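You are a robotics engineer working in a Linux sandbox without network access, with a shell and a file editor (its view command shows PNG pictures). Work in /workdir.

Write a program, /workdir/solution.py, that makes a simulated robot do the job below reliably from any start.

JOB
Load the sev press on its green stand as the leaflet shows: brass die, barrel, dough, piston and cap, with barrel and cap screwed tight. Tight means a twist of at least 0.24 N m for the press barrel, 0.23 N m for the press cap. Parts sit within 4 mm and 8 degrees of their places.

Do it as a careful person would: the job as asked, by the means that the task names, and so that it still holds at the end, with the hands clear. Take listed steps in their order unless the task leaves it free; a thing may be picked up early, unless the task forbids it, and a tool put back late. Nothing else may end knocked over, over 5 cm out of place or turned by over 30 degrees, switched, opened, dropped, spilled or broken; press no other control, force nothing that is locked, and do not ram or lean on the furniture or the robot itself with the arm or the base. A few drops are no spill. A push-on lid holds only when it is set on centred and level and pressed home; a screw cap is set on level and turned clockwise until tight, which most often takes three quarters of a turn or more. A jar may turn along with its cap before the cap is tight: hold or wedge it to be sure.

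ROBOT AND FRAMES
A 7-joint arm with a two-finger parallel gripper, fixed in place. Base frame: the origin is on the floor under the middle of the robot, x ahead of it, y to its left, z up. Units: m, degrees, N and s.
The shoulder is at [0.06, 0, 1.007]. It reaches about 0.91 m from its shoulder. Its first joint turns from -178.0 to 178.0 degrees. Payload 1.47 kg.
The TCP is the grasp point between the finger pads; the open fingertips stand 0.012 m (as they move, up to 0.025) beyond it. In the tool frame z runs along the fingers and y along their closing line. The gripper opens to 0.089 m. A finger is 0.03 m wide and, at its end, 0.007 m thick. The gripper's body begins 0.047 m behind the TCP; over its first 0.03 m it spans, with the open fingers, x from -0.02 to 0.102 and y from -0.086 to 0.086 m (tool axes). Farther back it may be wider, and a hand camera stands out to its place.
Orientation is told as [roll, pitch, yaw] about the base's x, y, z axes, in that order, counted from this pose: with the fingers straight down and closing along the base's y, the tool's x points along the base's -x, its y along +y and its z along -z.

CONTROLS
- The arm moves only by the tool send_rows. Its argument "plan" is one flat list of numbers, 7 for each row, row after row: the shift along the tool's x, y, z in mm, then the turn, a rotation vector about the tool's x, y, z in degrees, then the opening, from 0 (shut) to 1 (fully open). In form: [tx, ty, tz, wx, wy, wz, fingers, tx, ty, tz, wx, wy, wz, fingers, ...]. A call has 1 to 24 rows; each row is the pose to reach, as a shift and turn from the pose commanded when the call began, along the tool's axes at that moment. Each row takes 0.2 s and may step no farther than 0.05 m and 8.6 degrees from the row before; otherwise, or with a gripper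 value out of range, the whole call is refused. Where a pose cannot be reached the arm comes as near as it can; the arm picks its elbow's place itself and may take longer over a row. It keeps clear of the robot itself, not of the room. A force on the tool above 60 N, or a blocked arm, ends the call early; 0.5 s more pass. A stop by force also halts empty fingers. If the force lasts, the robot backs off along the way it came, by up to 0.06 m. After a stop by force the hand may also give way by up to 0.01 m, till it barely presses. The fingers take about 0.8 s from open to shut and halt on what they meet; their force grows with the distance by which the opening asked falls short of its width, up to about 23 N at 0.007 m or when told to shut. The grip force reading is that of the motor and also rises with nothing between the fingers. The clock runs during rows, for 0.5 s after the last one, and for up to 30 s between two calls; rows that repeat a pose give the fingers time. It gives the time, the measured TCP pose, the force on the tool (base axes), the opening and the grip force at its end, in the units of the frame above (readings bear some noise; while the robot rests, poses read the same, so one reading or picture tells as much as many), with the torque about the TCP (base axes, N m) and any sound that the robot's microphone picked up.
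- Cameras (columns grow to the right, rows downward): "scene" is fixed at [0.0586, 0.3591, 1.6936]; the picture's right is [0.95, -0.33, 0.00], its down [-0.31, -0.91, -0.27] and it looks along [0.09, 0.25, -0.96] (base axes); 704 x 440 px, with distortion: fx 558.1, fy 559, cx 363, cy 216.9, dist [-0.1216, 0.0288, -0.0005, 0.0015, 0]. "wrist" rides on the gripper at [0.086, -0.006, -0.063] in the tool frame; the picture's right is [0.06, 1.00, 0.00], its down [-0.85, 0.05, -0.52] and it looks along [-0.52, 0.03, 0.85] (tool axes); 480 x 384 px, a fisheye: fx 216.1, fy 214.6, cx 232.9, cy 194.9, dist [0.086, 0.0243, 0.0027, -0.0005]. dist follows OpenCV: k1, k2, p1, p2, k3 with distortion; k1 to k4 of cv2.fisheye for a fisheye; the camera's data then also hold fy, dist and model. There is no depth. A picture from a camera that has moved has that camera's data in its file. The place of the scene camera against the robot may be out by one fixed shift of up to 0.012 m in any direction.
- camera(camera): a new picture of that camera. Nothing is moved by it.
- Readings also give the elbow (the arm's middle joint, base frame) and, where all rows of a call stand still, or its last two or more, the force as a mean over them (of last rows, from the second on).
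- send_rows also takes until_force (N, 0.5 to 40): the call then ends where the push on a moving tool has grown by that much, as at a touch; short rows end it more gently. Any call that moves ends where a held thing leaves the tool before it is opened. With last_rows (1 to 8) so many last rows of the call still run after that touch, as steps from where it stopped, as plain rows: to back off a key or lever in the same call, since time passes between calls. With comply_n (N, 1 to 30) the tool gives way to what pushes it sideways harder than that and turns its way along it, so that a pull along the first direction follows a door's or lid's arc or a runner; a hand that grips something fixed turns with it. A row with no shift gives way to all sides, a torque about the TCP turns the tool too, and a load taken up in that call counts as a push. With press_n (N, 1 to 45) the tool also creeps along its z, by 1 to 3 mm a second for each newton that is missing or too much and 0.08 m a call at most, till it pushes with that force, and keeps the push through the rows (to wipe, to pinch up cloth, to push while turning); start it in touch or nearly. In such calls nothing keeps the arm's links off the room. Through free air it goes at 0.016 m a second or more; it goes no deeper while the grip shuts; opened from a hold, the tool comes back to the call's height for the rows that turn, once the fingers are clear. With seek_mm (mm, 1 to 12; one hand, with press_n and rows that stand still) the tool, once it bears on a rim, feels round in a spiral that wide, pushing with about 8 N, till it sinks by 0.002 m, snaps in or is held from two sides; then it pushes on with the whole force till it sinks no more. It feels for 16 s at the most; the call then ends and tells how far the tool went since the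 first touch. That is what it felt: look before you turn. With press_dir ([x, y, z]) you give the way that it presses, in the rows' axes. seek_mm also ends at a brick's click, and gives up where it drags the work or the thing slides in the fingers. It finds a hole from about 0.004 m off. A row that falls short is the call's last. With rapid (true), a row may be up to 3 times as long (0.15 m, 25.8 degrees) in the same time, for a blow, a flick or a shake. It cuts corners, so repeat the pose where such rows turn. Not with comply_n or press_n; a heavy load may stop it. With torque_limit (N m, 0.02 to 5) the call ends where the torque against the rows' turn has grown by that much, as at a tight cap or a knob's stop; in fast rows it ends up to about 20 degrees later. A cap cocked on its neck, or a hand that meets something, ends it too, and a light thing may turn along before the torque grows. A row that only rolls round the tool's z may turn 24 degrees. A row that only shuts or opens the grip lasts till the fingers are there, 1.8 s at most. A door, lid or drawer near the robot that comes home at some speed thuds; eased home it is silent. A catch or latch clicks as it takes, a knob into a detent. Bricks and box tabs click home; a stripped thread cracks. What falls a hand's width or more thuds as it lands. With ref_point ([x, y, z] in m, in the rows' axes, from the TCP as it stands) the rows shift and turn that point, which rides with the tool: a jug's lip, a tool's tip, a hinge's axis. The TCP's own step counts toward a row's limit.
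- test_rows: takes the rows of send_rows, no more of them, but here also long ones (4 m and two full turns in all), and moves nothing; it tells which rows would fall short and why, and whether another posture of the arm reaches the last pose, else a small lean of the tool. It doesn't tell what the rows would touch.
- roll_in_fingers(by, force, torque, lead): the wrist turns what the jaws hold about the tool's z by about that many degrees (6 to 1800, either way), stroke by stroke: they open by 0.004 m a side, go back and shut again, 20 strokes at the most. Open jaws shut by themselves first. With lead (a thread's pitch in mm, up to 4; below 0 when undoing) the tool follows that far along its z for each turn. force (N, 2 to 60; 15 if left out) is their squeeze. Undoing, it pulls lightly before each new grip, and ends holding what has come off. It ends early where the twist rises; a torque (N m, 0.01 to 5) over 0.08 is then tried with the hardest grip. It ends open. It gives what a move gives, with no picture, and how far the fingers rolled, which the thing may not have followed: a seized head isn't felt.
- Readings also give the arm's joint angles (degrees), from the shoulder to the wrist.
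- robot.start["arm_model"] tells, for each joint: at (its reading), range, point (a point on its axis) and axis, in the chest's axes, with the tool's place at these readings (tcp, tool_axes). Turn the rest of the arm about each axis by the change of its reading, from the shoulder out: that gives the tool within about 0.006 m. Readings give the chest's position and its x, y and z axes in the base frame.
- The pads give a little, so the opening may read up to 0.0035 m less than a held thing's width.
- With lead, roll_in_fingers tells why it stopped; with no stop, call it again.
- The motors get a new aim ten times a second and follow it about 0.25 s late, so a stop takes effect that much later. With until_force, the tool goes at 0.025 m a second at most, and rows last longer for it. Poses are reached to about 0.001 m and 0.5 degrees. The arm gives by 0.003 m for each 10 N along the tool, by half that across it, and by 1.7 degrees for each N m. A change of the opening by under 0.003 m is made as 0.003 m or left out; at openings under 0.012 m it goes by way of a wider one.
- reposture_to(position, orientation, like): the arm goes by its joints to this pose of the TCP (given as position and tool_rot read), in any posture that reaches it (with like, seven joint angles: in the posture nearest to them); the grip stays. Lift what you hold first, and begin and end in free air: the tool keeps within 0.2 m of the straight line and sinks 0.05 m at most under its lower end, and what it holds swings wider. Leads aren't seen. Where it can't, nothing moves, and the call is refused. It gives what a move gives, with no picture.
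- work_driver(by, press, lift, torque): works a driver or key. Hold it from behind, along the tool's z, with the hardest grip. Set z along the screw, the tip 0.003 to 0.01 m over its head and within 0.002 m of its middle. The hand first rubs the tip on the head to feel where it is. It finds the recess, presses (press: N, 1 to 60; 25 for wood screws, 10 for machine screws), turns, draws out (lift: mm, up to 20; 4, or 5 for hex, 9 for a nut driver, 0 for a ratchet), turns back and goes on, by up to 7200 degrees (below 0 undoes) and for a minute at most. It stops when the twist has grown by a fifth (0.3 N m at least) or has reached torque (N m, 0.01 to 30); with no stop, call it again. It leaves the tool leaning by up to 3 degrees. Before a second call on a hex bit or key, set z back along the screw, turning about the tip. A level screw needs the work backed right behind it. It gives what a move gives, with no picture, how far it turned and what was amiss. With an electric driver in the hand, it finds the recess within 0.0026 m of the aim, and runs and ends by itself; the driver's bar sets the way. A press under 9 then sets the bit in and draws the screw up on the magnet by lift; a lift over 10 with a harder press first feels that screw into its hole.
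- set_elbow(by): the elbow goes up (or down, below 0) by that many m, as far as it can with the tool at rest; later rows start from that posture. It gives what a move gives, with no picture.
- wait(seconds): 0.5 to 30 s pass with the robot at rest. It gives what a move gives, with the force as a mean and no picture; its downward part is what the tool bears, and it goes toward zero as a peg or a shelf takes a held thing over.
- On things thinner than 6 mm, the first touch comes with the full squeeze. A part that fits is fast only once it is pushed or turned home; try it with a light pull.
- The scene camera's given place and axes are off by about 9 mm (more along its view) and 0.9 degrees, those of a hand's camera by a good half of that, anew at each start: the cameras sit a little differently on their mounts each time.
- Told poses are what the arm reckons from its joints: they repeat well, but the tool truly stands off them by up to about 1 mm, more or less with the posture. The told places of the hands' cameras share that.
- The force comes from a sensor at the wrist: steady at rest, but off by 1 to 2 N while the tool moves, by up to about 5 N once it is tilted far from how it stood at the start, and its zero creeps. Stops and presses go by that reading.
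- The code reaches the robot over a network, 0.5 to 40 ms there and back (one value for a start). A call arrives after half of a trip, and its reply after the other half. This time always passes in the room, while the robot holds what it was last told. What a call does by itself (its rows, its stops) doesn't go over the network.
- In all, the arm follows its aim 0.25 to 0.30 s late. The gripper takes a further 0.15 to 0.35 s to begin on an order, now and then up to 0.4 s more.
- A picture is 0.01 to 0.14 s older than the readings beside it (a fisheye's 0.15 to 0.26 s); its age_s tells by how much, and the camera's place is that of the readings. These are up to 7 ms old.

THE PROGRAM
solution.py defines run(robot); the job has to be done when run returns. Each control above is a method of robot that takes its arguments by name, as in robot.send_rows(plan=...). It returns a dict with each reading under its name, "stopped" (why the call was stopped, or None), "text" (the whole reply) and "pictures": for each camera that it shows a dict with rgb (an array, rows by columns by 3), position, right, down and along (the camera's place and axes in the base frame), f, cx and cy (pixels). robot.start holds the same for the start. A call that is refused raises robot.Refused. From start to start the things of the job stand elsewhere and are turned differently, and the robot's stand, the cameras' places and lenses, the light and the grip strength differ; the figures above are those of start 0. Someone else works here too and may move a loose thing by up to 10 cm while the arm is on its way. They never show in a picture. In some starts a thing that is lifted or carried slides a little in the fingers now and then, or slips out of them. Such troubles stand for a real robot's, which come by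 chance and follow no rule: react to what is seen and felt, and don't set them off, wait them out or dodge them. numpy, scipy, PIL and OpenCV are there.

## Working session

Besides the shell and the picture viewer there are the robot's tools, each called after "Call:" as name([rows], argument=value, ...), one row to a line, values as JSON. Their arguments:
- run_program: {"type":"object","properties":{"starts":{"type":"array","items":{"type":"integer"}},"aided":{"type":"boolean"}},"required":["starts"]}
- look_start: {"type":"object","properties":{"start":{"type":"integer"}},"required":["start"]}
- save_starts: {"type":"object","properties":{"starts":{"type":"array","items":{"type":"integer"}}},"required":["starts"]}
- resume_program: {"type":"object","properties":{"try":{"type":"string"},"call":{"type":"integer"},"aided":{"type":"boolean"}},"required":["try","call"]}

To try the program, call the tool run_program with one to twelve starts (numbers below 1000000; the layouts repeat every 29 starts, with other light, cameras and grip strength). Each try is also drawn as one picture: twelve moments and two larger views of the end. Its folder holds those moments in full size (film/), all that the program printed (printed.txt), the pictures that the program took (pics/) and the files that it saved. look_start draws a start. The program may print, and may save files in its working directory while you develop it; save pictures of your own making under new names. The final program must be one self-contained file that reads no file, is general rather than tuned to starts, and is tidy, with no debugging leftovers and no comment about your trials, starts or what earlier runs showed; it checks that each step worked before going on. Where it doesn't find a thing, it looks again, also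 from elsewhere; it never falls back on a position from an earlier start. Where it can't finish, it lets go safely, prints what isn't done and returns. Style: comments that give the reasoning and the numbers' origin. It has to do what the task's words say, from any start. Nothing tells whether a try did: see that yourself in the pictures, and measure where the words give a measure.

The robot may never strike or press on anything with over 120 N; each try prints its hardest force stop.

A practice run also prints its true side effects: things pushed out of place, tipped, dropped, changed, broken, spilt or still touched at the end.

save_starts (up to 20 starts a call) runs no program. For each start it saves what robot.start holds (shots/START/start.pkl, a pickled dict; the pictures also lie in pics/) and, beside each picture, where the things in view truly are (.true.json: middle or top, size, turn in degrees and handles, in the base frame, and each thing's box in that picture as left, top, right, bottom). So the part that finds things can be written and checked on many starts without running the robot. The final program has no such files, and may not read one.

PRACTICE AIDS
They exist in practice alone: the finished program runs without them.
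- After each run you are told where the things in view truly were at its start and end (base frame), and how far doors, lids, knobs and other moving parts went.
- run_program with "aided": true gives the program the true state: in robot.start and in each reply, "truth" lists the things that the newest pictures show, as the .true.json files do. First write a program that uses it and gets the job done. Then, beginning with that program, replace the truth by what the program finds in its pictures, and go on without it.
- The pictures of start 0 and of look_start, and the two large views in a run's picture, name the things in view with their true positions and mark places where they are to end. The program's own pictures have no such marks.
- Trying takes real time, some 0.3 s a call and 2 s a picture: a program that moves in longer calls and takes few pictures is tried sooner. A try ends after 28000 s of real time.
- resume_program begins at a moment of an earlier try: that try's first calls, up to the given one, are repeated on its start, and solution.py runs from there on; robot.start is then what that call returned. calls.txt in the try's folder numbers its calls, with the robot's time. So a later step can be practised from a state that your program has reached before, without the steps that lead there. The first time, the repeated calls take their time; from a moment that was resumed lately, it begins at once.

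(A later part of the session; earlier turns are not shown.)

```bash
cd /workdir && cat src/00_head.py src/10_geometry.py src/15_hand.py src/20_view.py src/30_shape.py
```

```text
"""Load the sev press."""
import contextlib
import itertools

import cv2
import numpy as np
from scipy import ndimage
from scipy.optimize import least_squares
from scipy.spatial.transform import Rotation


# ---------------------------------------------------------------- geometry

X, Y, UP = np.eye(3)
SHOULDER = np.array([0.06, 0.0, 1.007])
FINGERS_DOWN = np.diag([-1.0, 1.0, -1.0])  # the tool's axes at roll = pitch = yaw = 0
OPEN = 0.0888                              # the opening as it reads when fully open


def unit(v):
    return v / np.maximum(np.linalg.norm(v, axis=-1, keepdims=True), 1e-12)


def rot(axis, degrees):
    return Rotation.from_rotvec(unit(np.asarray(axis, float)) * np.radians(degrees)).as_matrix()


def swing(a, b):
    """Rotation vector of the shortest turn from direction a to direction b."""
    cross = np.cross(a, b)
    if np.linalg.norm(cross) < 1e-9 and a @ b < 0:
        return unit(np.cross(a, [0.6, 0.8, 0.1])) * np.pi
    return unit(cross) * np.arctan2(np.linalg.norm(cross), a @ b)


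def turned(vector):
    return Rotation.from_rotvec(vector).as_matrix()


def rotvec(R):
    return Rotation.from_matrix(R).as_rotvec()


def angle(a, b):
    return np.degrees(np.arccos(np.clip((a * b).sum(-1), -1, 1)))


def wrap(degrees):
    return (degrees + 180) % 360 - 180


def heading(degrees):
    return np.array([np.cos(np.radians(degrees)), np.sin(np.radians(degrees)), 0.0])


def azimuth(v):
    return np.degrees(np.arctan2(v[..., 1], v[..., 0]))


def bearing(p):
    """Direction in which a point lies from the shoulder."""
    return azimuth(p - SHOULDER)


def flat(v):
    """Length of a vector as seen from above."""
    return np.linalg.norm(np.asarray(v)[..., :2], axis=-1)


def at_height(p, z):
    return np.array([p[0], p[1], z])


def attitude(side, lean=0.0, toward=0.0):
    """Tool axes: camera on the given side, fingers swung by `lean` toward an azimuth."""
    return rot(heading(toward - 90), lean) @ rot(UP, side - 180) @ FINGERS_DOWN


def camera_side(R):
    """The side on which the camera is once the fingers are swung straight down."""
    x, z = R[..., 0], R[..., 2]
    return azimuth(x + z * x[..., 2:] / (1.001 - z[..., 2:]))


def level_grid(centre, half, step, z):
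    g = np.arange(-half, half + step / 2, step)
    x, y = np.meshgrid(centre[0] + g, centre[1] + g, indexing="ij")
    return np.stack([x, y, np.full_like(x, z)], -1)


# ---------------------------------------------------------------- the hand's shape

def tip_reach(width):
    """How far the fingertips stand beyond the TCP.

    They ride on swinging links, so they follow an arc from 12 mm (open) to 25 mm (shut).
    """
    return 0.025 - 0.013 * (np.clip(width, 0, OPEN) / OPEN) ** 3


def prism(near, far, step):
    """Points (m) on the solid between two rectangles, each (z, x from, to, y from, to) in mm."""
    spans = near[2] - near[1], near[4] - near[3], near[0] - far[0]
    ticks = [np.linspace(0, 1, int(np.ceil(span / step)) + 1) for span in spans]
    share = np.stack(np.meshgrid(*ticks), -1).reshape(-1, 3)
    u, v, w = share[((share == 0) | (share == 1)).any(1)].T
    z, x0, x1, y0, y1 = (np.outer(1 - w, near) + np.outer(w, far)).T
    return np.stack([x0 + u * (x1 - x0), y0 + v * (y1 - y0), z], 1) / 1000


def hand_pieces(width, grow=0):
    """The gripper's convex pieces in the tool frame, as measured in pictures of it."""
    y, tip = 500 * width, 1000 * tip_reach(width)
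    sections = [((tip + grow, -15.5, 15.5, y, y + 7), (tip - 41, -15.5, 15.5, y, y + 7), 9),      # pad
                ((tip - 9, -9, 9, y + 7, y + 13), (tip - 41, -9, 9, y + 7, y + 13), 12),          # its rib
                ((tip - 41, -14, 14, y + 2, y + 16), (tip - 68, -14, 14, y - 8, y + 40), 15),     # links
                ((tip - 68, -9, 9, y + 10, y + 40), (tip - 90, -9, 9, y + 10, y + 42), 20)]
    wider = grow * np.array([0, -1, 1, -1, 1])
    finger = [prism(near + wider, far + wider, step) for near, far, step in sections]
    body = prism((-48, -25, 25, -51, 51) + wider, (-155, -38, 38, -51, 51) + wider, 22)
    return finger + [piece * [1, -1, 1] for piece in finger] + [body]


def hand_points(width, eye):
    """Points all over gripper, camera and wrist; `eye` is the camera's place in the tool frame."""
    x, y, z = 1000 * eye
    camera = x - 16, x + 22, y - 16, y + 16
    return np.vstack(hand_pieces(width) + [
        prism((z + 3, *camera), (z - 34, *camera), 20),
        prism((z - 20, x - 20, x - 10, -6, 6), (-125, 35, 45, -6, 6), 20),       # its bracket
        prism((-82, -58, -32, -20, 20), (-120, -58, -32, -20, 20), 26),          # block on the back
        prism((-155, -35, 35, -35, 35), (-300, -38, 38, -38, 38), 36)])


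# ---------------------------------------------------------------- pictures

def lookup(image, uv):
    """Bilinear samples of an image at pixel positions; zero outside it."""
    points = uv.reshape(-1, 2).astype(np.float32)
    count = len(points)
    padded = np.zeros((count // 1024 + 1, 1024, 2), np.float32)  # remap wants a modest 2-D map
    padded.reshape(-1, 2)[:count] = points
    out = cv2.remap(image, padded, None, cv2.INTER_LINEAR)
    return out.reshape((-1,) + image.shape[2:])[:count].reshape(uv.shape[:-1] + image.shape[2:])


class View:
    """One picture with its camera. `hand` is the tool's (position, axes, opening) in it."""

    def __init__(self, picture, hand=None, mount=np.zeros(6)):
        self.lens = picture
        self.hand = hand
        self.told_p = np.array(picture["position"], float)
        self.told_axes = Rotation.from_matrix(
            np.array([picture["right"], picture["down"], picture["along"]], float)).as_matrix()
        self.rgb = np.asarray(picture["rgb"], np.float32)
        # In logarithms, exposure and colour cast are mere offsets. Hue counts for more than
        # brightness, because shadows and glints change mainly the latter.
        r, g, b = np.moveaxis(np.log(cv2.GaussianBlur(self.rgb, (0, 0), 0.7) + 15), -1, 0)
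        self.colour = np.stack([0.25 * (r + g + b), (r + g) / 2 - b, 1.2 * (r - g)], -1)
        self.slope = [cv2.Sobel(self.colour, -1, *d, scale=0.125) for d in ((1, 0), (0, 1))]
        self.remount(mount)
        self.mask_hand()

    def remount(self, mount):
        """Correct the told camera pose by a shift and a rotation vector in camera axes."""
        self.p = self.told_p + mount[:3] @ self.told_axes
        self.axes = turned(mount[3:]) @ self.told_axes

    def flatten(self, share):
        """Have things appear pressed to a share of their width, as dough is by the fingers."""
        p, R, _ = self.hand
        press = R @ np.diag([1, share, 1]) @ R.T
        self.p, self.axes = p + np.linalg.solve(press, self.p - p), self.axes @ press

    def project(self, points):
        x, y, z = np.moveaxis((points - self.p) @ self.axes.T, -1, 0)
        k = self.lens["dist"]
        if self.lens["model"] == "fisheye":
            r = np.hypot(x, y) + 1e-12
            t = np.arctan2(r, z)
            t2 = t * t
            gain = t * (1 + t2 * (k[0] + t2 * (k[1] + t2 * (k[2] + t2 * k[3]))))
            gain = np.where(t < 1.4, gain, 9.0) / r  # beyond the lens's field: off the picture
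            u, v = x * gain, y * gain
        else:
            x, y = x / np.maximum(z, 1e-3), y / np.maximum(z, 1e-3)
            r2 = np.minimum(x * x + y * y, 1.5)
            gain = 1 + r2 * (k[0] + r2 * (k[1] + r2 * k[4]))
            u = x * gain + 2 * k[2] * x * y + k[3] * (r2 + 2 * x * x)
            v = y * gain + 2 * k[3] * x * y + k[2] * (r2 + 2 * y * y)
        return np.stack([self.lens["cx"] + self.lens["f"] * u,
                         self.lens["cy"] + self.lens["fy"] * v], -1)

    def mask_hand(self):
        """Note how far each pixel sees: not past the hand, nor in the fisheye's black corners."""
        rows, columns = self.rgb.shape[:2]
        self.range = np.zeros((rows, columns), np.float32)
        self.range[2:-2, 2:-2] = 1
        if self.hand is not None:
            p, R, width = self.hand
            for piece in hand_pieces(width, grow=2):
                points = p + piece @ R.T
                uv = self.project(points)
                uv = uv[np.abs(uv - [columns / 2, rows / 2]).max(1) < columns]
                if len(uv) > 2:
                    hull = cv2.convexHull(uv.round().astype(np.int32))
                    nearest = np.linalg.norm(points - self.p, axis=1).min()
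                    layer = cv2.fillConvexPoly(np.ones_like(self.range), hull, nearest)
                    self.range = np.minimum(self.range, layer)
            v, u = np.mgrid[:rows, :columns]
            self.range[np.hypot(u - self.lens["cx"], v - self.lens["cy"]) > 0.53 * columns] = 0
        self.clear = np.float32(self.range == 1)
        self.range = cv2.erode(self.range, None)

    def contrast(self, uv, normal):
        """Change of colour per pixel across an edge with the given normal."""
        return (lookup(self.slope[0], uv) * normal[..., :1]
                + lookup(self.slope[1], uv) * normal[..., 1:])

    def trace(self, points, tangents):
        """Pixels and edge normals of outline points, and which of them are in plain sight."""
        uv = self.project(points)
        along = unit(self.project(points + 2e-4 * tangents) - uv)
        shown = lookup(self.range, uv) > np.linalg.norm(points - self.p, axis=-1)
        return uv, along[..., ::-1] * [1, -1], shown


# ---------------------------------------------------------------- shapes

# Every part is a stack of tubes round its own z axis: (from z, to z, outer radius, bore
# radius) in mm, for a press whose barrel is 100 mm long. The whole set is scaled by one
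# factor, which is measured on the stand. The cap's last tube is its handle, along x.
RING_TOP, RING_BORE = 81.9, 28
TUBES = {
    "stand": [(0, 4.3, 61.3, 0), (66, 66.3, 34.4, 19.4), (66.3, RING_TOP, 34.4, RING_BORE)],
    "legs": [(0, 40, 50, 0), (40, 66, 43, 0)],  # only as an obstacle
    "die": [(0, 4, 25.6, 0)],
    "steel die": [(0, 4, 25.6, 0)],
    "barrel": [(0, 99.5, 25.3, 23.5)],
    "dough": [(2.5, 63, 21.2, 0)],  # without its rounded edges
    "piston": [(0.8, 9.3, 22.2, 0), (9.3, 30.8, 7.6, 0)],
    "cap": [(0, 12, 29.2, 26.5), (12, 14.3, 29.2, 0), (14.3, 27.7, 9.2, 0), (27.7, 84, 4.5, 0),
            (-34.2, 34.2, 6.8, 0)],
}
HANDLE_HEIGHT = 89
LENGTH = {kind: tubes[-1][1] for kind, tubes in TUBES.items()} | {"dough": 66, "cap": 95.8}


class Part:
    """A shape at a place: p is the middle of its foot, R its axes."""

    def __init__(self, kind, p, R, scale):
        self.kind, self.p, self.R, self.scale = kind, np.array(p, float), R, scale
        self.axis = R[:, 2]
        self.middle = self.point(LENGTH[kind] / 2)

    def moved(self, shift, turn=np.eye(3), about=None):
        """This part turned about a point (its middle by default) and then shifted."""
        about = self.middle if about is None else about
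        return Part(self.kind, about + turn @ (self.p - about) + shift, turn @ self.R, self.scale)

    def carried(self, p, R):
        """This part, given in the tool's frame, as it stands with the tool at a pose."""
        return Part(self.kind, p + R @ self.p, R @ self.R, self.scale)

    def in_tool(self, p, R):
        return self.carried(-p @ R, R.T)

    def upturned(self):
        return self.moved(0, rot(self.R[:, 0], 180))

    def skin(self):
        """Points spread over the part's outside."""
        a = np.radians(np.arange(0, 360, 30))
        return np.vstack([p + np.stack([radius * np.cos(a), radius * np.sin(a), 0 * a + z], 1) @ R.T
                          for p, R, z0, z1, radius, _ in self.tubes()
                          for z in np.linspace(z0, z1, int((z1 - z0) / 0.025) + 2)])

    def point(self, height):
        """The point of the axis at a height given in the drawing's mm."""
        return self.p + self.axis * height * self.scale / 1000

    def tubes(self):
        """(origin, axes, from z, to z, radius, bore) of each tube, in the base frame."""
        for i, tube in enumerate(TUBES[self.kind]):
            sizes = np.array(tube) * self.scale / 1000
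            if (self.kind, i) == ("cap", 4):
                yield (self.point(HANDLE_HEIGHT), self.R[:, [1, 2, 0]], *sizes)
            else:
                yield (self.p, self.R, *sizes)

    def outline(self, eye, spacing=3):
        """Points and tangents of all rims, and of the tubes' sides as seen from `eye`."""
        points, tangents = [], []
        for drawn, (p, R, z0, z1, radius, bore) in zip(TUBES[self.kind], self.tubes()):
            local, along = [], []
            for r, nominal in ((radius, drawn[2]), (bore, drawn[3])):
                if nominal == RING_BORE:  # chamfered, so it shows no sharp rim
                    continue
                a = np.linspace(0, 2 * np.pi, int(2 * np.pi * nominal / spacing), endpoint=False)
                cos, sin = np.cos(a), np.sin(a)
                for z in (z0, z1):
                    local.append(np.stack([r * cos, r * sin, 0 * a + z], 1))
                    along.append(np.stack([-sin, cos, 0 * a], 1))
            e = (eye - p) @ R
            graze = np.arccos(min(1, radius / max(flat(e), 1e-9)))
            z = np.linspace(z0, z1, int((drawn[1] - drawn[0]) / spacing) + 2)[1:-1]
            for sign in (1, -1):
                a = np.arctan2(e[1], e[0]) + sign * graze
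                local.append(np.stack([0 * z + radius * np.cos(a), 0 * z + radius * np.sin(a), z], 1))
                along.append(np.tile(sign * UP, (len(z), 1)))
            points.append(p + np.vstack(local) @ R.T)
            tangents.append(np.vstack(along) @ R.T)
        return np.vstack(points), np.vstack(tangents)

    def hides(self, points, eye, grow=-0.0002):
        """Whether the line from each point to the eye passes through this part."""
        hidden = np.zeros(points.shape[:-1], bool)
        for p, R, z0, z1, radius, bore in self.tubes():
            start = (points - p) @ R
            ray = (eye - p) @ R - start + 1e-12
            a = ray[..., 0] ** 2 + ray[..., 1] ** 2
            mid = -(ray[..., 0] * start[..., 0] + ray[..., 1] * start[..., 1]) / a
            miss = start[..., 0] ** 2 + start[..., 1] ** 2 - a * mid ** 2
            outer = np.sqrt(np.maximum((radius + grow) ** 2 - miss, 0) / a)
            inner = np.sqrt(np.maximum((bore - grow) ** 2 - miss, 0) / a) if bore else 0
            t0 = (z0 - grow - start[..., 2]) / ray[..., 2]
            t1 = (z1 + grow - start[..., 2]) / ray[..., 2]
            enter = np.maximum(np.maximum(np.minimum(t0, t1), mid - outer), 0)
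            leave = np.minimum(np.minimum(np.maximum(t0, t1), mid + outer), 1)
            hidden |= (enter < leave) & ((enter < mid - inner) | (leave > mid + inner))
        return hidden

    def distance(self, points):
        """Distance of points from the part, its bores taken as filled; below 0 inside."""
        nearest = np.full(points.shape[:-1], np.inf)
        for p, R, z0, z1, radius, _ in self.tubes():
            local = (points - p) @ R
            side = flat(local) - radius
            end = np.maximum(z0 - local[..., 2], local[..., 2] - z1)
            outside = np.hypot(np.maximum(side, 0), np.maximum(end, 0))
            nearest = np.minimum(nearest, outside + np.minimum(np.maximum(side, end), 0))
        return nearest


def sighted(part, view, others, spacing=3):
    """Indices, pixels and normals of the outline points that a view can show."""
    points, tangents = part.outline(view.p, spacing)
    uv, normal, shown = view.trace(points, tangents)
    shown &= ~part.hides(points, view.p)
    for other in others:
        shown &= ~other.hides(points, view.p)
    return np.flatnonzero(shown), uv[shown], normal[shown]


def find_edges(view, uv, normal, reach):
    """Offset in pixels and strength of the best edge within `reach` along each normal."""
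    offsets = np.arange(-reach - 0.5, reach + 0.75, 0.5)
    across = view.contrast(uv[:, None] + offsets[:, None] * normal[:, None], normal[:, None])
    strength = ndimage.gaussian_filter1d(np.linalg.norm(across, axis=-1), 0.8, axis=1, mode="nearest")
    left, mid, right = strength[:, :-2], strength[:, 1:-1], strength[:, 2:]
    merit = np.sqrt(mid) * (mid >= left) * (mid > right) * np.exp(-0.7 * (offsets[1:-1] / reach) ** 2)
    best = np.arange(len(uv)), merit.argmax(1)
    bend = np.minimum(left[best] - 2 * mid[best] + right[best], -1e-9)
    shift = np.clip(0.25 * (left[best] - right[best]) / bend, -0.25, 0.25)  # top of a parabola
    return offsets[1:-1][best[1]] + shift, mid[best] * (merit[best] > 0)


def fit(build, spread, views, others=(), reaches=(6, 4, 3, 2, 1.5, 1.5)):
    """Move a model's outline onto the edges in several views at once.

    build(x) gives the part for the parameters x, which are expected within `spread` of
    zero. Each round pairs outline points with edges and takes robust Gauss-Newton steps.
    Returns the parameters.
    """
    spread = np.array(spread, float)
    x = np.zeros(len(spread))
    for reach in reaches:
        part = build(x * spread)
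        seen = [sighted(part, view, others) for view in views]
        edges = [find_edges(v, uv, normal, reach) for v, (_, uv, normal) in zip(views, seen)]
        offset, strength = (np.concatenate(column) for column in zip(*edges))
        columns = []
        for nudge in 0.01 * np.eye(len(x)):
            part = build((x + nudge) * spread)
            columns.append(np.concatenate([
                ((v.project(part.outline(v.p)[0][index]) - uv) * normal).sum(1) / 0.01
                for v, (index, uv, normal) in zip(views, seen)]))
        J = np.array(columns).T
        step = np.zeros(len(x))
        for _ in range(6):
            weight = np.minimum(strength / 0.05, 1) / (1 + ((offset - J @ step) / (0.3 * reach)) ** 2)
            step = np.linalg.solve(J.T * weight @ J + np.eye(len(x)), J.T * weight @ offset - x)
        x += step
    return x * spread


def support(part, views, others=()):
    """Share of the visible outline that lies on an edge, to within a pixel."""
    hits = []
    for view in views:
        _, uv, normal = sighted(part, view, others)
        offset, strength = find_edges(view, uv, normal, 2)
        hits.append((np.abs(offset) < 1) * np.clip(strength / 0.02 - 0.5, 0, 1))
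    hits = np.concatenate(hits)
    return hits.sum() / (len(hits) + 5)


def agreement(part, shifts, view, others):
    """How well the picture's edges run along the outline, for each of many shifts of a part.

    Edges that cross it count against it, so clutter scores about 0 and a match about 0.6.
    """
    points, tangents = part.outline(view.p, 4)
    own = ~part.hides(points, view.p)
    points = points[own] + shifts[:, None]
    uv, normal, shown = view.trace(points, tangents[own])
    for other in others:
        shown &= ~other.hides(points, view.p)
    across, along = ((view.contrast(uv, n) ** 2).sum(-1) for n in (normal, normal[..., ::-1] * [1, -1]))
    return (shown * (across - along) / (across + along + 0.02 ** 2)).sum(1) / (shown.sum(1) + 15)
```

```bash
cd /workdir && cat src/40_stand.py src/50_search.py src/60_chain.py src/68_grips.py src/72_hold.py
```

```text
# ---------------------------------------------------------------- the stand

TABLE_GUESS = 0.745  # table height, good to 2 cm; it only starts the search


def stand_likeness(view, centre, half, step):
    """Map of how much each place looks like a green disc with a brass ring above it."""
    hue = view.colour - np.median(view.colour[(view.clear > 0) & (view.rgb.max(2) > 30)], 0)
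    green = np.clip((-hue[..., 2] - 0.10) / 0.15, 0, 1) * view.clear
    brass = np.clip((hue[..., 1] - 0.10) / 0.25, 0, 1) * view.clear
    grid = level_grid(centre, half, step, TABLE_GUESS)
    green = lookup(green, view.project(grid + 0.005 * UP))
    brass = lookup(brass, view.project(grid + 0.07 * UP))

    def mean(image, inner, outer):
        r = flat(level_grid((0, 0), np.ceil(outer / step) * step, step, 0))
        ring = ((r >= inner) & (r <= outer)).astype(np.float32)
        return cv2.filter2D(image, -1, ring / ring.sum())

    base = mean(green, 0, 0.056) - mean(green, 0.068, 0.085)
    ring = mean(brass, 0.024, 0.033) - (mean(brass, 0, 0.014) + mean(brass, 0.042, 0.05)) / 2
    return grid, np.maximum(base, 0) * np.maximum(ring, 0)


def peaks(score, size, floor, most):
    """Indices of the highest local maxima of a map."""
    found = np.argwhere((score == ndimage.maximum_filter(score, size)) & (score > floor))
    return sorted(map(tuple, found), key=lambda index: -score[index])[:most]


def calibrate(views, rough):
    """Find the stand and the wrist camera's true mounting together.

    The stand is bolted down, so whatever it seems to move between views from all sides
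    is the camera's error. Parameters: stand shift (3), scale (1), mount (6).
    """
    spread = np.array([0.03, 0.03, 0.01, 0.06] + [0.005] * 3 + [0.01] * 3)

    def build(x):
        for view in views:
            view.remount(x[4:])
        return Part("stand", rough + x[:3], np.eye(3), 1 + x[3])

    # The colour blobs bring the model within a few pixels, from where the edges take over.
    build(0 * spread)
    blobs = []
    for view in views:
        grid, score = stand_likeness(view, rough, 0.14, 0.002)
        blobs.append(view.project(grid.reshape(-1, 3)[score.argmax()] + 0.07 * UP))

    def misses(x):
        ring = build(x * spread).point(70)
        return np.concatenate([x] + [(v.project(ring) - uv) / 2 for v, uv in zip(views, blobs)])

    first = least_squares(misses, 0 * spread, loss="soft_l1").x * spread
    x = first + fit(lambda x: build(first + x), spread, views, reaches=(10, 8, 6, 4, 3, 2, 2, 1.5, 1.5))
    return build(x), x[4:]


# ---------------------------------------------------------------- searching the table

# How each part can rest: (tilt of its axis in degrees, height of its underside in m). The
# first is how it is laid out, the others are how it may land after a slip. The cap and the
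# piston lean where rim and top both touch; the dies lie on the pegs of their rest.
RESTS = {
    "die": [(0, 0.0195), (0, 0)],
    "steel die": [(0, 0.0195)],
    "barrel": [(90, 0), (0, 0)],
    "dough": [(0, 0), (90, 0)],
    "piston": [(0, 0), (125, 0), (90, 0)],
    "cap": [(106, 0), (0, 0)],
}
CELL = 0.002   # about one pixel of a picture taken from high above the table
LAYER = 0.005


def resting(kind, tilt, turn, middle, floor, scale):
    """A part whose middle is above a given place and whose lowest point is at `floor`."""
    part = Part(kind, np.zeros(3), rot(UP, turn) @ rot(X, tilt), scale)
    lowest = part.outline(UP)[0][:, 2].min()
    return part.moved(at_height(middle - part.middle, floor - lowest))


def edge_layers(views, grid, count):
    """Level slices through the space over the table, holding the edges that the views share.

    An edge is a complex number of twice its angle, so that either sign of contrast adds
    up; its size levels off at 1, so that a faint rim counts as much as a glaring one.
    """
    layers = np.zeros((count,) + grid.shape[:2], np.complex64)
    for i, layer in enumerate(layers):
        points = (grid + i * LAYER * UP).astype(np.float32)
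        total = 0.3
        for view in views:
            uv = view.project(points)
            colour = lookup(view.colour, uv)
            slope = (cv2.Sobel(colour, -1, 0, 1) + 1j * cv2.Sobel(colour, -1, 1, 0)) / 8
            edge = (slope * slope).sum(-1)
            weight = cv2.erode(lookup(view.clear, uv), None) * unit(view.p - points)[..., 2] ** 4
            layer += weight * edge / (np.abs(edge) + 0.03 ** 2)
            total = total + weight
        layer /= total
    return layers


def sweep(layers, part):
    """How well the edges bear out a part (given at the origin) at each place of the slices."""
    eye = part.middle + UP
    points, tangents = part.outline(eye, 4)
    shown = ~part.hides(points, eye) & (flat(tangents) > 0.7)
    cells = np.round(points[shown] / [CELL, CELL, LAYER]).astype(int)
    normals = -(tangents[shown] @ [1, -1j, 0]) ** 2
    margin = 32  # cells: half the longest part
    size = layers.shape[1] - 2 * margin
    score = np.zeros((size, size), np.complex64)
    for (i, j, k), normal in zip(cells + [margin, margin, 0], normals.astype(np.complex64)):
        score += layers[min(k, len(layers) - 1), i:i + size, j:j + size] * normal
    return np.pad(score.real, margin) / len(cells)


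def refine(part, views, others, reaches=(4, 3, 2, 1.5)):
    """Fit the pose of a part that is about where it is given."""
    def build(x):
        return part.moved(x[:3], turned(x[3:]))

    return build(fit(build, [0.004, 0.004, 0.002, 0.1, 0.1, 0.15], views, others, reaches))


def square_up(part, views, others):
    """A part within 4 degrees of plumb or level is exactly so; knowing that sharpens the fit."""
    tilt = angle(part.axis, UP)
    off = tilt - 90 * round(tilt / 90)
    if abs(off) > 4 or part.kind == "cap":
        return part
    part = part.moved(0, rot(np.cross(part.axis, UP), off))

    def build(x):
        return part.moved(x[:3], turned(x[3] * UP))

    return build(fit(build, [0.002, 0.002, 0.002, 0.05], views, others, (3, 2, 1.5)))


def best_of(parts, views, others):
    """The best supported of several fits, with its support."""
    return max(((part, support(part, views, others)) for part in parts), key=lambda pair: pair[1])


def tipped(part):
    """A part and the same tipped four ways, as by the stand's foot or the table's edge."""
    side = azimuth(part.R[:, 0])
    return [part] + [part.moved(0, rot(heading(side + k), 10)) for k in range(0, 360, 90)]


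def yellowness(part, height, radius, views):
    """Median yellow-against-blue on a circle round a part's axis, in the drawing's mm."""
    circle = np.array([heading(a) for a in range(0, 360, 15)]) @ part.R.T
    points = part.point(height) + circle * radius * part.scale / 1000
    samples = [lookup(v.colour, uv)[lookup(v.clear, uv) > 0.99, 1]
               for v in views for uv in [v.project(points)]]
    return np.median(np.concatenate(samples + [[0]]))


def find_parts(kinds, views, centre, room):
    """The most likely pose of each kind of part within 0.4 m of a point."""
    stand = room.press[0]
    grid = level_grid(centre, 0.46, CELL, room.table)
    layers = edge_layers(views, grid, 23)  # up to the height of an upright barrel
    possible = (flat(grid - stand.p) > 0.05) & (room.leaflet.distance(grid) > 0)
    # Brass is yellower than steel by about 0.5; the stand's ring shows how brass looks today.
    least_brass = yellowness(stand, RING_TOP, 31, views) - 0.3
    found = []
    for kind in kinds:
        for unusual, (tilt, raised) in enumerate(RESTS[kind]):
            period = 360 if tilt and kind in ("cap", "piston") else 180 if tilt or kind == "cap" else 1
            poses = [resting(kind, tilt, turn, np.zeros(3), raised, stand.scale)
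                     for turn in range(0, period, 10)]
            scores = np.array([sweep(layers, pose) for pose in poses])
            best = scores.max(0) * possible
            for i, j in peaks(best, 9, 0.2, 4):
                part = refine(poses[scores[:, i, j].argmax()].moved(grid[i, j]), views, room.press)
                share = support(part, views, room.press)
                if 0.3 < share < 0.65 and not unusual and kind in ("dough", "cap"):
                    part, share = best_of([refine(guess, views, room.press) for guess in tipped(part)],
                                          views, room.press)
                if "die" not in kind or (kind == "die") == (yellowness(part, 4, 18, views) > least_brass):
                    found.append((share + best[i, j] - 0.2 * bool(unusual), part))
    # True parts score 1.1 to 1.7. The surest go first, and no two can share a place.
    parts = {}
    for merit, part in sorted(found, key=lambda pair: -pair[0]):
        if merit > 0.7 and all(flat(other.middle - part.middle) > 0.035 for other in parts.values()):
            parts.setdefault(part.kind, part)
    return parts


def find_free_spots(views, room):
    """Places where plain table top reaches at least 5.5 cm to all sides, roomiest first."""
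    step, centre = 0.004, room.press[0].p
    grid = level_grid(centre, 0.32, step, room.table)
    rough, seen = 0, 1e-6
    for view in views:
        uv = view.project(grid)
        weight = lookup(view.clear, uv) * unit(view.p - grid)[..., 2] ** 8
        rough = rough + weight * lookup(cv2.dilate(np.hypot(*view.slope).max(2), None), uv)
        seen = seen + weight
    plain = (rough < 0.03 * seen) & (seen > 0.1) & (room.leaflet.distance(grid) > 0.02)
    width = ndimage.distance_transform_edt(np.pad(plain, 1))[1:-1, 1:-1] * step
    # The floor is plain too, but the table's edge parts it from the patches by the stand.
    patches = ndimage.label(width > 0.02)[0]
    width *= np.isin(patches, patches[flat(grid - centre) < 0.17])
    return [grid[5 * i, 5 * j] for i, j in peaks(width[::5, ::5], 1, 0.055, None)]


class Leaflet:
    """A printed board, 0.42 m wide and 0.265 m high, that leans back by 25 degrees."""

    SLOPE = np.tan(np.radians(25))

    def __init__(self, foot, away):
        self.foot, self.axes = foot, rot(UP, away)

    def distance(self, points):
        back, side, up = np.moveaxis((points - self.foot) @ self.axes, -1, 0)
        face = (up * self.SLOPE - back) / np.hypot(1, self.SLOPE)
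        # Its blank margins leave its place unsure by 2 cm to either side.
        return np.max([face, np.abs(side) - 0.23, up - 0.27, back - 0.2], 0)


def find_leaflet(views, stand):
    """The leaning plane on which the print looks the same from all viewpoints."""
    step, heights = 0.003, np.arange(0.04, 0.2, 0.008)
    grid = level_grid(stand.p, 0.6, step, stand.p[2]).astype(np.float32)
    prints = [(cv2.GaussianBlur(v.colour, (0, 0), 1.2) - cv2.GaussianBlur(v.colour, (0, 0), 4))
              * cv2.erode(v.clear, None, iterations=5)[..., None] for v in views]
    slices = []
    for z in heights:
        seen = np.array([lookup(image, v.project(grid + z * UP)) for v, image in zip(views, prints)])
        seen /= np.linalg.norm(seen, axis=-1, keepdims=True) + 0.04
        slices.append((seen.sum(0) ** 2 - (seen ** 2).sum(0)).sum(-1))
    middle = (len(grid) - 1) / 2
    aways = bearing(stand.p) + np.arange(-70, 71, 2)
    scores = np.zeros((len(aways),) + grid.shape[:2], np.float32)
    for away, score in zip(aways, scores):
        for z, agreement in zip(heights, slices):
            warp = cv2.getRotationMatrix2D((middle, middle), -away, 1)
            warp[1, 2] -= z * Leaflet.SLOPE / step
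            score += cv2.warpAffine(agreement, warp, agreement.shape) / len(heights)
    scores = ndimage.uniform_filter1d(scores, round(0.38 / step), axis=2, mode="constant")
    k, i, j = np.unravel_index(scores.argmax(), scores.shape)
    # The print is densest on the board's right, so its middle is 2 cm left of the peak.
    foot = np.array([i - middle, j - middle, 0]) * step + 0.02 * Y
    return Leaflet(stand.p + rot(UP, aways[k]) @ foot, aways[k])


# ---------------------------------------------------------------- kinematics

class Chain:
    """The arm's kinematics, for many poses at once. Joint angles are in degrees."""

    def __init__(self, start):
        model, chest = start["arm_model"], np.array(start["chest position"])
        self.at, self.axis = np.array(model["at"]), unit(np.array(model["axis"]))
        self.point, self.tcp = chest + model["point"], chest + model["tcp"]
        self.tool = np.array(model["tool_axes"]).T
        # Keep 10 degrees from every stop, and the elbow from being straight or folded up.
        self.low, self.high = (np.array(model["range"]) + [10, -10]).T
        self.low[3], self.high[3] = 36, 168
        self.high[0] = 106  # farther left, the elbow nears the mast on the robot's pedestal

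    def forward(self, q):
        """TCP positions, tool axes, and a point and the axis of each joint."""
        R, shift = np.tile(np.eye(3), (len(q), 1, 1)), np.zeros((len(q), 3))
        points, axes = [], []
        for point, axis, change in zip(self.point, self.axis, np.radians(q - self.at).T):
            points.append(R @ point + shift)
            axes.append(R @ axis)
            R = R @ turned(change[:, None] * axis)
            shift = points[-1] - R @ point
        return R @ self.tcp + shift, R @ self.tool, np.stack(points, 1), np.stack(axes, 1)

    def solve(self, P, R):
        """Elbow-up joint angles for tool poses, and their strain: 0 easy, inf out of reach."""
        out = bearing(P - 0.25 * R[:, :, 2])  # the wrist is 0.25 m behind the TCP
        q = np.tile([0.0, 20, 0, 100, 0, 60, 0], (len(P), 1))
        q[:, 0], q[:, 6] = out, wrap(out - camera_side(R))
        for _ in range(24):
            p, r, points, axes = self.forward(q)
            miss = np.hstack([P - p, 0.2 * rotvec(R @ r.transpose(0, 2, 1))])
            J = np.concatenate([np.cross(axes, p[:, None] - points), 0.2 * axes], 2)
            J[:, 2] = 0  # the third joint would only swing the elbow aside
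            gram = J.transpose(0, 2, 1) @ J + 2e-4 * np.eye(6)
            step = np.degrees(J @ np.linalg.solve(gram, miss[..., None]))[..., 0]
            q += step / np.maximum(np.abs(step).max(1, keepdims=True) / 20, 1)
            q[:, 6] = wrap(q[:, 6])
            q[:, :6] = np.clip(q, self.low, self.high)[:, :6]
        spare = np.minimum(q - self.low, self.high - q).min(1)
        # A straight wrist makes its two roll joints race, so it counts as strain too.
        strain = np.clip(1 - spare / 15, 0, 1) + np.clip(1 - q[:, 5] / 25, 0, 1.5)
        return q, np.where((np.linalg.norm(miss, axis=1) < 0.0005) & (spare >= 0), strain, np.inf)


# ---------------------------------------------------------------- grips

GIRTH = {"die": 51.2, "barrel": 51.2, "dough": 42.4, "piston": 15.2, "cap": 9.2}

# Ways to hold each part, best first: (least and most slant between the fingers and the way
# down the part's axis, height of the grip on the axis, mm that the fingertips pass it by).
# The slant is also the hand's lean once the part is upright.
GRIPS = {
    "die": [(0, 30, 2, 3), (0, 20, 2, 1), (10, 20, 2, -1.5)],
    "barrel": [(50, 130, 50, 16), (50, 130, 50, 9), (0, 130, 70, 13), (50, 180, 30, 13)],
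    "dough": [(0, 30, 58, 9), (40, 90, 46, 12)],
    "piston": [(0, 20, 25, 10), (0, 110, 27, 6)],
    "cap": [(40, 140, 52, 10), (40, 140, 56, 6)],
}


def girth(part):
    return GIRTH[part.kind] * part.scale / 1000


def tool_axes(fingers, closing):
    return np.stack([np.cross(closing, fingers), closing, fingers], -1)


def grips(part, most_lean):
    """Tool poses that hold a part, what speaks against each, and a name for how it holds."""
    # Rolls count from straight down for a lying part, from outward for a standing one.
    first = -UP if abs(part.axis[2]) < 0.8 else heading(bearing(part.middle))
    first = unit(first - part.axis * (first @ part.axis))
    across = turned(np.radians(np.arange(0, 360, 10))[:, None] * part.axis) @ first
    found = []
    for rank, (least, most, height, depth) in enumerate(GRIPS[part.kind]):
        for slant, side in itertools.product(range(least, most + 1, 10), (1, -1)):
            fingers = across * np.sin(np.radians(slant)) - part.axis * np.cos(np.radians(slant))
            for R in tool_axes(fingers, side * np.cross(part.axis, across)):
                lean = angle(R[:, 2], -UP)
                if lean <= most_lean:
                    p = part.point(height) + R[:, 2] * (depth / 1000 - tip_reach(girth(part)))
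                    # From the handle's side the camera cannot see where the cap's rim is.
                    blind = part.kind == "cap" and R[:, 0] @ part.axis > 0
                    cost = 0.3 * rank + lean / 60 + abs(R[2, 1]) + blind
                    found.append((p, R, cost, (rank, slant, side)))
    P, R, cost, holds = zip(*found)
    return np.array(P), np.array(R), np.array(cost), holds


# ---------------------------------------------------------------- watching a held part

class Watch:
    """Follows a part's slides in the fingers with the hand's camera.

    Its place is best known when it has just been gripped, so only changes from the picture
    taken then are used. That cancels the errors of the camera and of the model.
    """

    def __init__(self, arm, held, others):
        self.arm, self.others = arm, others
        self.gripped = self.seen = held
        self.pads = (tip_reach(arm.width) - 0.012) * UP
        view = self.look()
        self.seen, self.clearness = self.settle(self.settle(held, view)[0], view)
        if np.linalg.norm(self.seen.p - held.p) > 0.005 or self.clearness < 0.45:
            self.seen, self.clearness = held, 0.5  # half hidden, or off by more than those errors
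        self.first = self.seen

    def look(self):
        view = self.arm.look()
        if self.seen.kind == "dough":
            view.flatten(self.arm.width / girth(self.seen))
        return view

    def rate(self, part, view, shifts=np.zeros((1, 3))):
        return agreement(part.carried(self.arm.p, self.arm.R), shifts @ self.arm.R.T, view, self.others)

    def settle(self, guess, view):
        """The fit nearest to a guess, and how well it agrees with the picture."""
        def slid(x):  # between flat pads it can only slide along them, pivot and spin
            return guess.moved(x[:3], turned(x[3] * Y) @ turned(x[4] * guess.axis), self.pads)

        part = slid(fit(lambda x: slid(x).carried(self.arm.p, self.arm.R),
                        [0.002, 0.0005, 0.002, 0.03, 0.1], [view], self.others, (8, 5, 3, 2, 1.5)))
        return part, self.rate(part, view)[0]

    def search(self, view):
        """The best fit among slides of up to 14 mm and 36 degrees; small ones are likelier."""
        steps = np.arange(-14, 15) / 1000
        shifts = np.array(list(itertools.product(steps, [0], steps)))
        guesses = []
        for pivot in range(-36, 37, 3):
            part = self.first.moved(0, rot(Y, pivot), self.pads)
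            scores = self.rate(part, view, shifts) - 8 * np.linalg.norm(shifts, axis=1) - abs(pivot) / 200
            guesses.append((scores.max(), part.moved(shifts[scores.argmax()])))
        return self.settle(max(guesses, key=lambda pair: pair[0])[1], view)

    def upturn(self):
        """Count the part's other end as its foot from now on."""
        self.gripped, self.first, self.seen = (part.upturned() for part in (self.gripped, self.first, self.seen))

    def slide(self):
        """The part's new place in the fingers, or None if it has not moved since the last look."""
        view = self.look()
        part, clearness = self.settle(self.seen, view)
        if clearness < max(self.clearness - 0.08, 0.45):
            other = self.search(view)
            if other[1] > clearness + 0.06:
                part, clearness = other
        if clearness < 0.35:
            if part.kind == "cap":  # only the cap would fall off the press if let go askew
                raise Setback("it cannot be made out in the fingers")
            return None
        # One picture is good to about 1.5 mm and 4 degrees.
        if np.linalg.norm(part.p - self.seen.p) < 0.0015 and angle(part.axis, self.seen.axis) < 4:
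            return None
        self.seen = part
        return self.gripped.moved(part.p - self.first.p, part.R @ self.first.R.T, self.gripped.p)
```

```bash
cd /workdir && cat dev/lib.py dev/t39.py dev/wrap.py dev/sum.py dev/lg.sh mk.sh; ls runs | tail -30
```

```text
import sys,pickle,glob,time,os
sys.path.insert(0,'/workdir/dev')
from sheet import sheet
exec(''.join(open(f).read() for f in sorted(glob.glob('/workdir/src/*.py'))))
np.set_printoptions(precision=4,suppress=True,linewidth=180)
def load(d):
    V=pickle.load(open(d+'/views.pkl','rb')); T={}; out=[]
    for c in V:
        if c['rgb'].ndim<3: c['rgb']=cv2.imdecode(c['rgb'],1)
        v=View(c,(c['tp'],c['tR'],c['w']) if 'tp' in c and c['model']=='fisheye' else None,V[-1].get('mount',np.zeros(6))); v.tag=c['tag']; out.append(v)
        for t in c.get('truth') or []: T.setdefault(t['name'],t)
    return out,T
def draw(v,parts,centre=None,half=80,zoom=3,mask=False,dots=True):
    im=v.rgb.astype(np.uint8)[...,::-1].copy()
    if mask: im[v.clear<0.5,2]=140
    c=v.project(parts[0].point(TUBES[parts[0].kind][-1][1]*0.6) if centre is None else centre) if half else np.array([240,192])
    hx,hy=(half,half) if half else (240,192)
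    M=np.array([[zoom,0,-(c[0]-hx)*zoom],[0,zoom,-(c[1]-hy)*zoom]],float)
    im=cv2.warpAffine(im,M,(int(2*hx*zoom),int(2*hy*zoom)),flags=cv2.INTER_CUBIC)
    for p in parts if dots else []:
        _,uv,_=sighted(p,v,[q for q in parts if q is not p])
        for u in uv: cv2.circle(im,tuple(np.round((M@np.r_[u,1])*4).astype(int)),3,(255,0,255),-1,cv2.LINE_AA,2)
    return im
NAMES={'die':'brass sev die','barrel':'press barrel','dough':'gram flour dough','piston':'press piston','cap':'press cap'}
def job_at(run,n):
    d='/workdir/runs/'+run; s=pickle.load(open(d+'/snaps.pkl','rb'))[n]
    class Rb: start=pickle.load(open(d+'/cal.pkl','rb'))[5]
    j=Job(Rb()); r=j.room; j.todo=s['todo']; r.press=[Part(*p) for p in s['press']]; j.stand=r.press[0]; r.table=j.stand.p[2]
    r.loose={p[0]:Part(*p) for p in s['loose']}; r.spots=s['spots']; j.arm.mount=s['mount']; j.pilot.held=s['held'] and Part(*s['held']); r.leaflet=Leaflet(*s['leaflet'])
    c=[c for c in pickle.load(open(d+'/views.pkl','rb')) if c['n']<=n][-1]; a=j.arm; a.p,a.R,a.width=s.get('pose') or (c['tp'],c['tR'],c['w']); a.joints=a.chain.solve(a.p[None],a.R[None])[0][0]
    return j
from lib import *
import lib
def dbg(j,p,R):
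    pl=j.pilot; arm=j.arm; chain=arm.chain
    body = np.vstack([pl.hand()] + ([pl.held.skin()] if pl.held else []))
    start, goal = arm.posture(), chain.solve(p[None], R[None])[0][0]; print('start',start.round(),'goal',goal.round())
    for height in (0,0.16,0.22,0.27,0.33):
        stops = [pl.raised(*pose, body, height, 0) for pose in ((arm.p, arm.R), (p, R)) if height]; stops = [start, *stops, goal]
        q = np.vstack([np.linspace(a, b, int(np.abs(b - a).max() / 2) + 2) for a, b in zip(stops, stops[1:])])
        P, axes = chain.forward(q)[:2]; pts = pl.spread(P, axes, q, body)
        g=j.room.gap(pts).min(1); l=j.room.leaflet.distance(pts).min(1); z=pts[...,2].min(1)-j.room.table
        print(height,'gap',(1000*g[np.linspace(0,len(g)-1,12).astype(int)]).round(),'min',round(1000*g.min()),'leaf',round(1000*l.min()),'z',(1000*z[np.linspace(0,len(g)-1,6).astype(int)]).round())
def tr(P,R,cost,back=0):
    print('finite',np.isfinite(cost).sum(),len(cost)); i=cost.argmin(); dbg(j,(P+back)[i],R[i]); raise Setback('x')
j=job_at('029_start12',103); j.pilot.travel=tr; j.taken=Part(*pickle.load(open('runs/029_start12/snaps.pkl','rb'))[103]['taken'])
try: j.put_down()
except Setback: pass
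sn=pickle.load(open('runs/029_start33/snaps.pkl','rb')); n=max(sn); print(n,sn[n]['at'])
j=job_at('029_start33',n); j.pilot.travel=tr
try: j.sight_on_press('cap')
except Setback: pass


# ======== development logging (not part of the final program)
import builtins, pickle, time, sys, traceback
np.set_printoptions(precision=4, suppress=True, linewidth=200)
_LOG = open('log.txt', 'w'); _S = dict(n=0, t=0, views=[], T={}, job=None, depth=0)
_N = {'die':'brass sev die','barrel':'press barrel','dough':'gram flour dough','piston':'press piston','cap':'press cap','steel die':'steel gathiya die'}
def _say(*a): builtins.print('%3d %4.0f' % (_S['n'], _S['t']), *a, file=_LOG, flush=True)
def print(*a): builtins.print(*a); _say('PRINT', *a)
class _Robot:
    def __init__(s, r): s.r = r; s.start = r.start; s.Refused = r.Refused
    def __getattr__(s, name):
        f = getattr(s.r, name)
        def g(**kw):
            try: o = f(**kw)
            except s.Refused as e: _say('REFUSED', name, str(e)[:200]); raise
            finally: _S['n'] += 1
            _S['t'] = o.get('t', _S['t'])
            if name == 'camera':
                _S['T'] = {t['name']: t for t in o.get('truth') or []}; a = _S['job'].arm
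                c = dict(o['pictures'][kw['camera']]); c.update(tag=sys._getframe(2).f_code.co_name, tp=a.p, tR=a.R, w=a.width, truth=o.get('truth'), mount=a.mount, n=_S['n'])
                h = _S['job'].pilot.held; c['held'] = h and (h.kind, h.p, h.R, h.scale)
                _S['views'].append(c)
            elif name == 'test_rows':
                if o.get('would fall short'): _say('  test', o['would fall short'][:140])
            else:
                sh = [v for k, v in o.items() if 'reach' in k]
                if o['stopped'] or sh or 'sound' in o['text'] or 'heard' in o['text']:
                    _say('  stop', (o['stopped'] or '')[11:(60 if 'blocked' not in (o['stopped'] or '') else 90)], str(sh)[:130] if sh else '', o['position'], 'F', o['wrist_force'], 'Tz', o['torque'][2], 'w', o['grip_width'], o['gripper_force'], {k: v for k, v in o.items() if 'sound' in k or 'heard' in k} or '', o['joint angles'] if sh or 'blocked' in (o['stopped'] or '') else '')
            return o
        return g
def _cmp(part):
    if part is None: return 'None'
    t = _S['T'].get(_N[part.kind])
    return '%s %s tilt %.0f ' % (part.kind, part.middle.round(3), angle(part.axis, UP)) + ('err %s true tilt %s' % ((1000 * (part.middle - t['centre'])).round(1), t['tilt']) if t else '')
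_CODES = [f.__code__ for f in vars(Job).values() if hasattr(f, '__code__')]
def _after(cls, name, note):
    f = getattr(cls, name)
    def g(self, *a, **k):
        t0 = time.process_time(); r = f(self, *a, **k); _say(name, note(self, r, *a), '(%.0fs)' % (time.process_time() - t0) if time.process_time() - t0 > 3 else ''); return r
    setattr(cls, name, g)
_after(Job, 'measure_stand', lambda j, r, g: (r, j.stand and j.stand.p, j.stand and round(float(j.stand.scale), 3), j.stand and round(float(flat(j.stand.p - SHOULDER)), 3)))
_after(Job, 'take_stock', lambda j, r, *a: '; '.join('%s %s %.0f' % (k, p.middle.round(3), angle(p.axis, UP)) for k, p in j.room.loose.items()) + ' spots %d' % len(j.room.spots))
_after(Job, 'locate', lambda j, r, k: _cmp(j.room.loose[k]) + ' sup %.2f v%d' % (support(j.room.loose[k], r, j.room.others(k)), len(_S['views']) - 1))
_after(Job, 'choose_grip', lambda j, r, p, m: 'cost %.2f slant %.0f lean %.0f cam %.2f open %.3f' % (r[2].min(), angle(r[1][r[2].argmin()][:, 2], -p.axis), angle(r[1][r[2].argmin()][:, 2], -UP), r[1][r[2].argmin()][:, 0] @ p.axis, r[3]))
_after(Watch, 'slide', lambda w, r: '%s %s w %.4f %.1f v%d %s' % ('SLID %.1f' % (1000 * np.linalg.norm(r.p - w.gripped.p)) if r else 'same', _cmp((r or _S['job'].pilot.held).carried(w.arm.p, w.arm.R)), w.arm.width, w.arm.squeeze, len(_S['views']) - 1, _S.pop('fit', '')))
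_settle = Watch.settle
def _s(self, *a):
    r = _settle(self, *a); _S['fit'] = _S.get('fit', '') + ' %.2f' % r[1]; return r
Watch.settle = _s
_after(Job, 'pick', lambda j, r, k: 'w %.4f %.1f v%d %s' % (j.arm.width, j.arm.squeeze, len(_S['views']) - 1, _S.pop('fit', '')))
_after(Job, 'squeeze_gently', lambda j, r, w: (round(w, 4), j.arm.opening, j.arm.width, j.arm.squeeze))
_after(Job, 'probe', lambda j, r, h, l, *a: (r and round(float(r), 1), l))
_after(Job, 'sight_on_press', lambda j, r, k: _cmp(r) + (' foot %.1f' % j.drawn_height(r.p) if r else '') + ' v%d' % (len(_S['views']) - 1))
_after(Job, 'tighten', lambda j, r, *a: np.round(r, 2))
_after(Job, 'screw', lambda j, r, p: r)
_after(Job, 'put_down', lambda j, r: '')
def _trace(frame, event, arg):
    n = frame.f_code.co_name
    if event == 'return' and n in ('sight_held', 'set_in', 'screw', 'tighten', 'pick', 'sight_on_press', 'measure_stand'):
        L = frame.f_locals
        if n == 'sight_held': _S['fit'] = 'sup %.2f d %s %.1f%s' % (arg[1], (1000 * (arg[0].p - L['held'].p)).round(1), angle(arg[0].axis, L['held'].axis), ' multi' * ('other' in L))
        else: _say('   ', n, {k: np.round(L[k], 3).tolist() for k in ('foot', 'sunk', 'along', 'across', 'total', 'stalls', 'twists', 'zero', 'short', 'share') if k in L})
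_init = Job.__init__
def _i(self, robot): _init(self, robot); _S['job'] = self
Job.__init__ = _i
def _snap(name):
    f = getattr(Job, name)
    def g(self, *a, **k):
        r = self.room; P = lambda p: p and (p.kind, p.p, p.R, p.scale)
        _S.setdefault('snaps', {})[_S['n']] = dict(at=name, todo=list(self.todo), press=[P(p) for p in r.press], loose=[P(p) for p in r.loose.values()], spots=r.spots, mount=self.arm.mount, held=P(self.pilot.held), opening=self.arm.opening, pose=(self.arm.p, self.arm.R, self.arm.width), taken=P(self.taken), watch=self.watch and (P(self.watch.gripped), P(self.watch.seen), P(self.watch.first), self.watch.pads, self.watch.clearness), leaflet=(r.leaflet.foot, azimuth(r.leaflet.axes[:, 0])))
        return f(self, *a, **k)
    setattr(Job, name, g)
for _n in ('pick', 'set_in', 'screwed_on'): _snap(_n)
_RESUME = None
def _restore(j):
    s = _RESUME['snap']; r = j.room; j.arm.read(_S['now']); j.todo = s['todo']; r.press = [Part(*p) for p in s['press']]; j.stand = r.press[0]; r.table = j.stand.p[2]
    r.loose = {p[0]: Part(*p) for p in s['loose']}; r.spots = s['spots']; j.arm.mount = s['mount']; j.pilot.held = s['held'] and Part(*s['held']); j.arm.opening = s['opening']; j.taken = s.get('taken') and Part(*s['taken']); r.leaflet = Leaflet(*s['leaflet'])
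    if s.get('watch'):
        w = j.watch = Watch.__new__(Watch); w.arm, w.others = j.arm, r.press; w.gripped, w.seen, w.first = (Part(*p) for p in s['watch'][:3]); w.pads, w.clearness = s['watch'][3:]
    for name in {'pick': (), 'set_in': ('free_hand', 'pick'), 'screwed_on': ('pick', 'set_in')}[s['at']]:
        setattr(j, name, lambda *a, name=name: delattr(j, name))
_run = run
def run(robot):
    mon = sys.monitoring; mon.use_tool_id(4, 'dev'); mon.register_callback(4, mon.events.PY_RETURN, lambda code, off, val: _trace(sys._getframe(1), 'return', val))
    for f in _CODES: mon.set_local_events(4, f, mon.events.PY_RETURN)
    robot = _Robot(robot)
    if _RESUME: _S['now'], robot.start, _S['n'], Job.find_stand = robot.start, _RESUME['start'], _RESUME['n'], _restore
    try: _run(robot)
    except Exception: _say(traceback.format_exc()); raise
    finally:
        j = _S['job']; _say('cpu %.0f pics %d' % (time.process_time(), len(_S['views'])))
        for c in _S['views']: c['rgb'] = cv2.imencode('.png', np.asarray(c['rgb'], np.uint8))[1]
        pickle.dump(_S['views'], open('views.pkl', 'wb'))
        if j.stand: pickle.dump((j.stand.p, j.stand.scale, j.arm.mount, j.room.leaflet.foot, azimuth(j.room.leaflet.axes[:, 0]), {k: v for k, v in robot.start.items()}), open('cal.pkl', 'wb'))
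        pickle.dump(_S.get('snaps'), open('snaps.pkl', 'wb'))
import sys,re,glob
for p in sys.argv[1:]:
  for d in sorted(glob.glob('/workdir/runs/%s*'%p)):
    out=[]
    for l in open(d+'/log.txt'):
        l=re.sub(r'np\.float64','',l); w=l.split()
        if len(w)<3: continue
        if w[2]=='slide': out.append('S%s'%w[4] if w[3]=='SLID' else '.')
        elif w[2]=='set_in': out.append('in%.0f'%float(w[4].strip(',}')) if len(w)>4 else 'in?')
        elif w[2]=='probe': out.append('p'+w[3].strip('(,'))
        elif w[2]=='tighten' and w[3][0]!='{': out.append('T'+w[3])
        elif w[2]=='screw' and w[3][0]=='{': out.append('%.0f°'%float(w[4].strip(',')))
        elif w[2]=='sight_on_press' and w[3][0]!='{': out.append('see'+(w[-2] if 'foot' in l and w[-1][0]=='v' else w[-3] if 'foot' in l else '-'))
        elif w[2]=='put_down': out.append('PUT')
        elif w[2]=='squeeze_gently': out.append('sq'+w[-1].strip(')'))
        elif w[2]=='PRINT': out.append('|' if 'done' in w[-1] else '[%s@%s]'%(' '.join(w[4:7]),w[0]))
        elif w[2]=='REFUSED': out.append('REFUSED')
        elif 'thud' in l: out.append('thud')
        elif w[2]=='cpu': out.append('cpu'+w[3])
    print(d.split('/')[-1],' '.join(out))
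#!/bin/bash
# lg.sh RUN [from to]
awk -v a=${2:-0} -v b=${3:-99999} '$1>=a && $1<=b' /workdir/runs/$1/log.txt | grep -v "    pick\|    sight_on\|    measure" | sed 's/the force on the tool changed by as much a*/force/; s/; the c*o*m*a*n*d*e* / /; s/np.float64//g; s/ true tilt /\//; s/  */ /g; s/ (1 is at the shoulder)//; s/; another post.*//' | cut -c1-${W:-150}
#!/bin/bash
cd /workdir
if [ "$1" = final ]; then cat src/*.py > solution.py; else cat src/*.py dev/wrap.py > solution.py; fi
python -c "import ast;ast.parse(open('solution.py').read())" && wc -l solution.py
023_start6
024_start18
024_start19
024_start20
024_start21
024_start22
024_start23
024_start5
025_start24
025_start25
025_start26
025_start27
025_start28
025_start29
025_start31
025_start36
025_start45
026_start28
027_start28
028_start28
029_start12
029_start18
029_start28
029_start30
029_start32
029_start33
029_start35
029_start37
029_start38
029_start39
```

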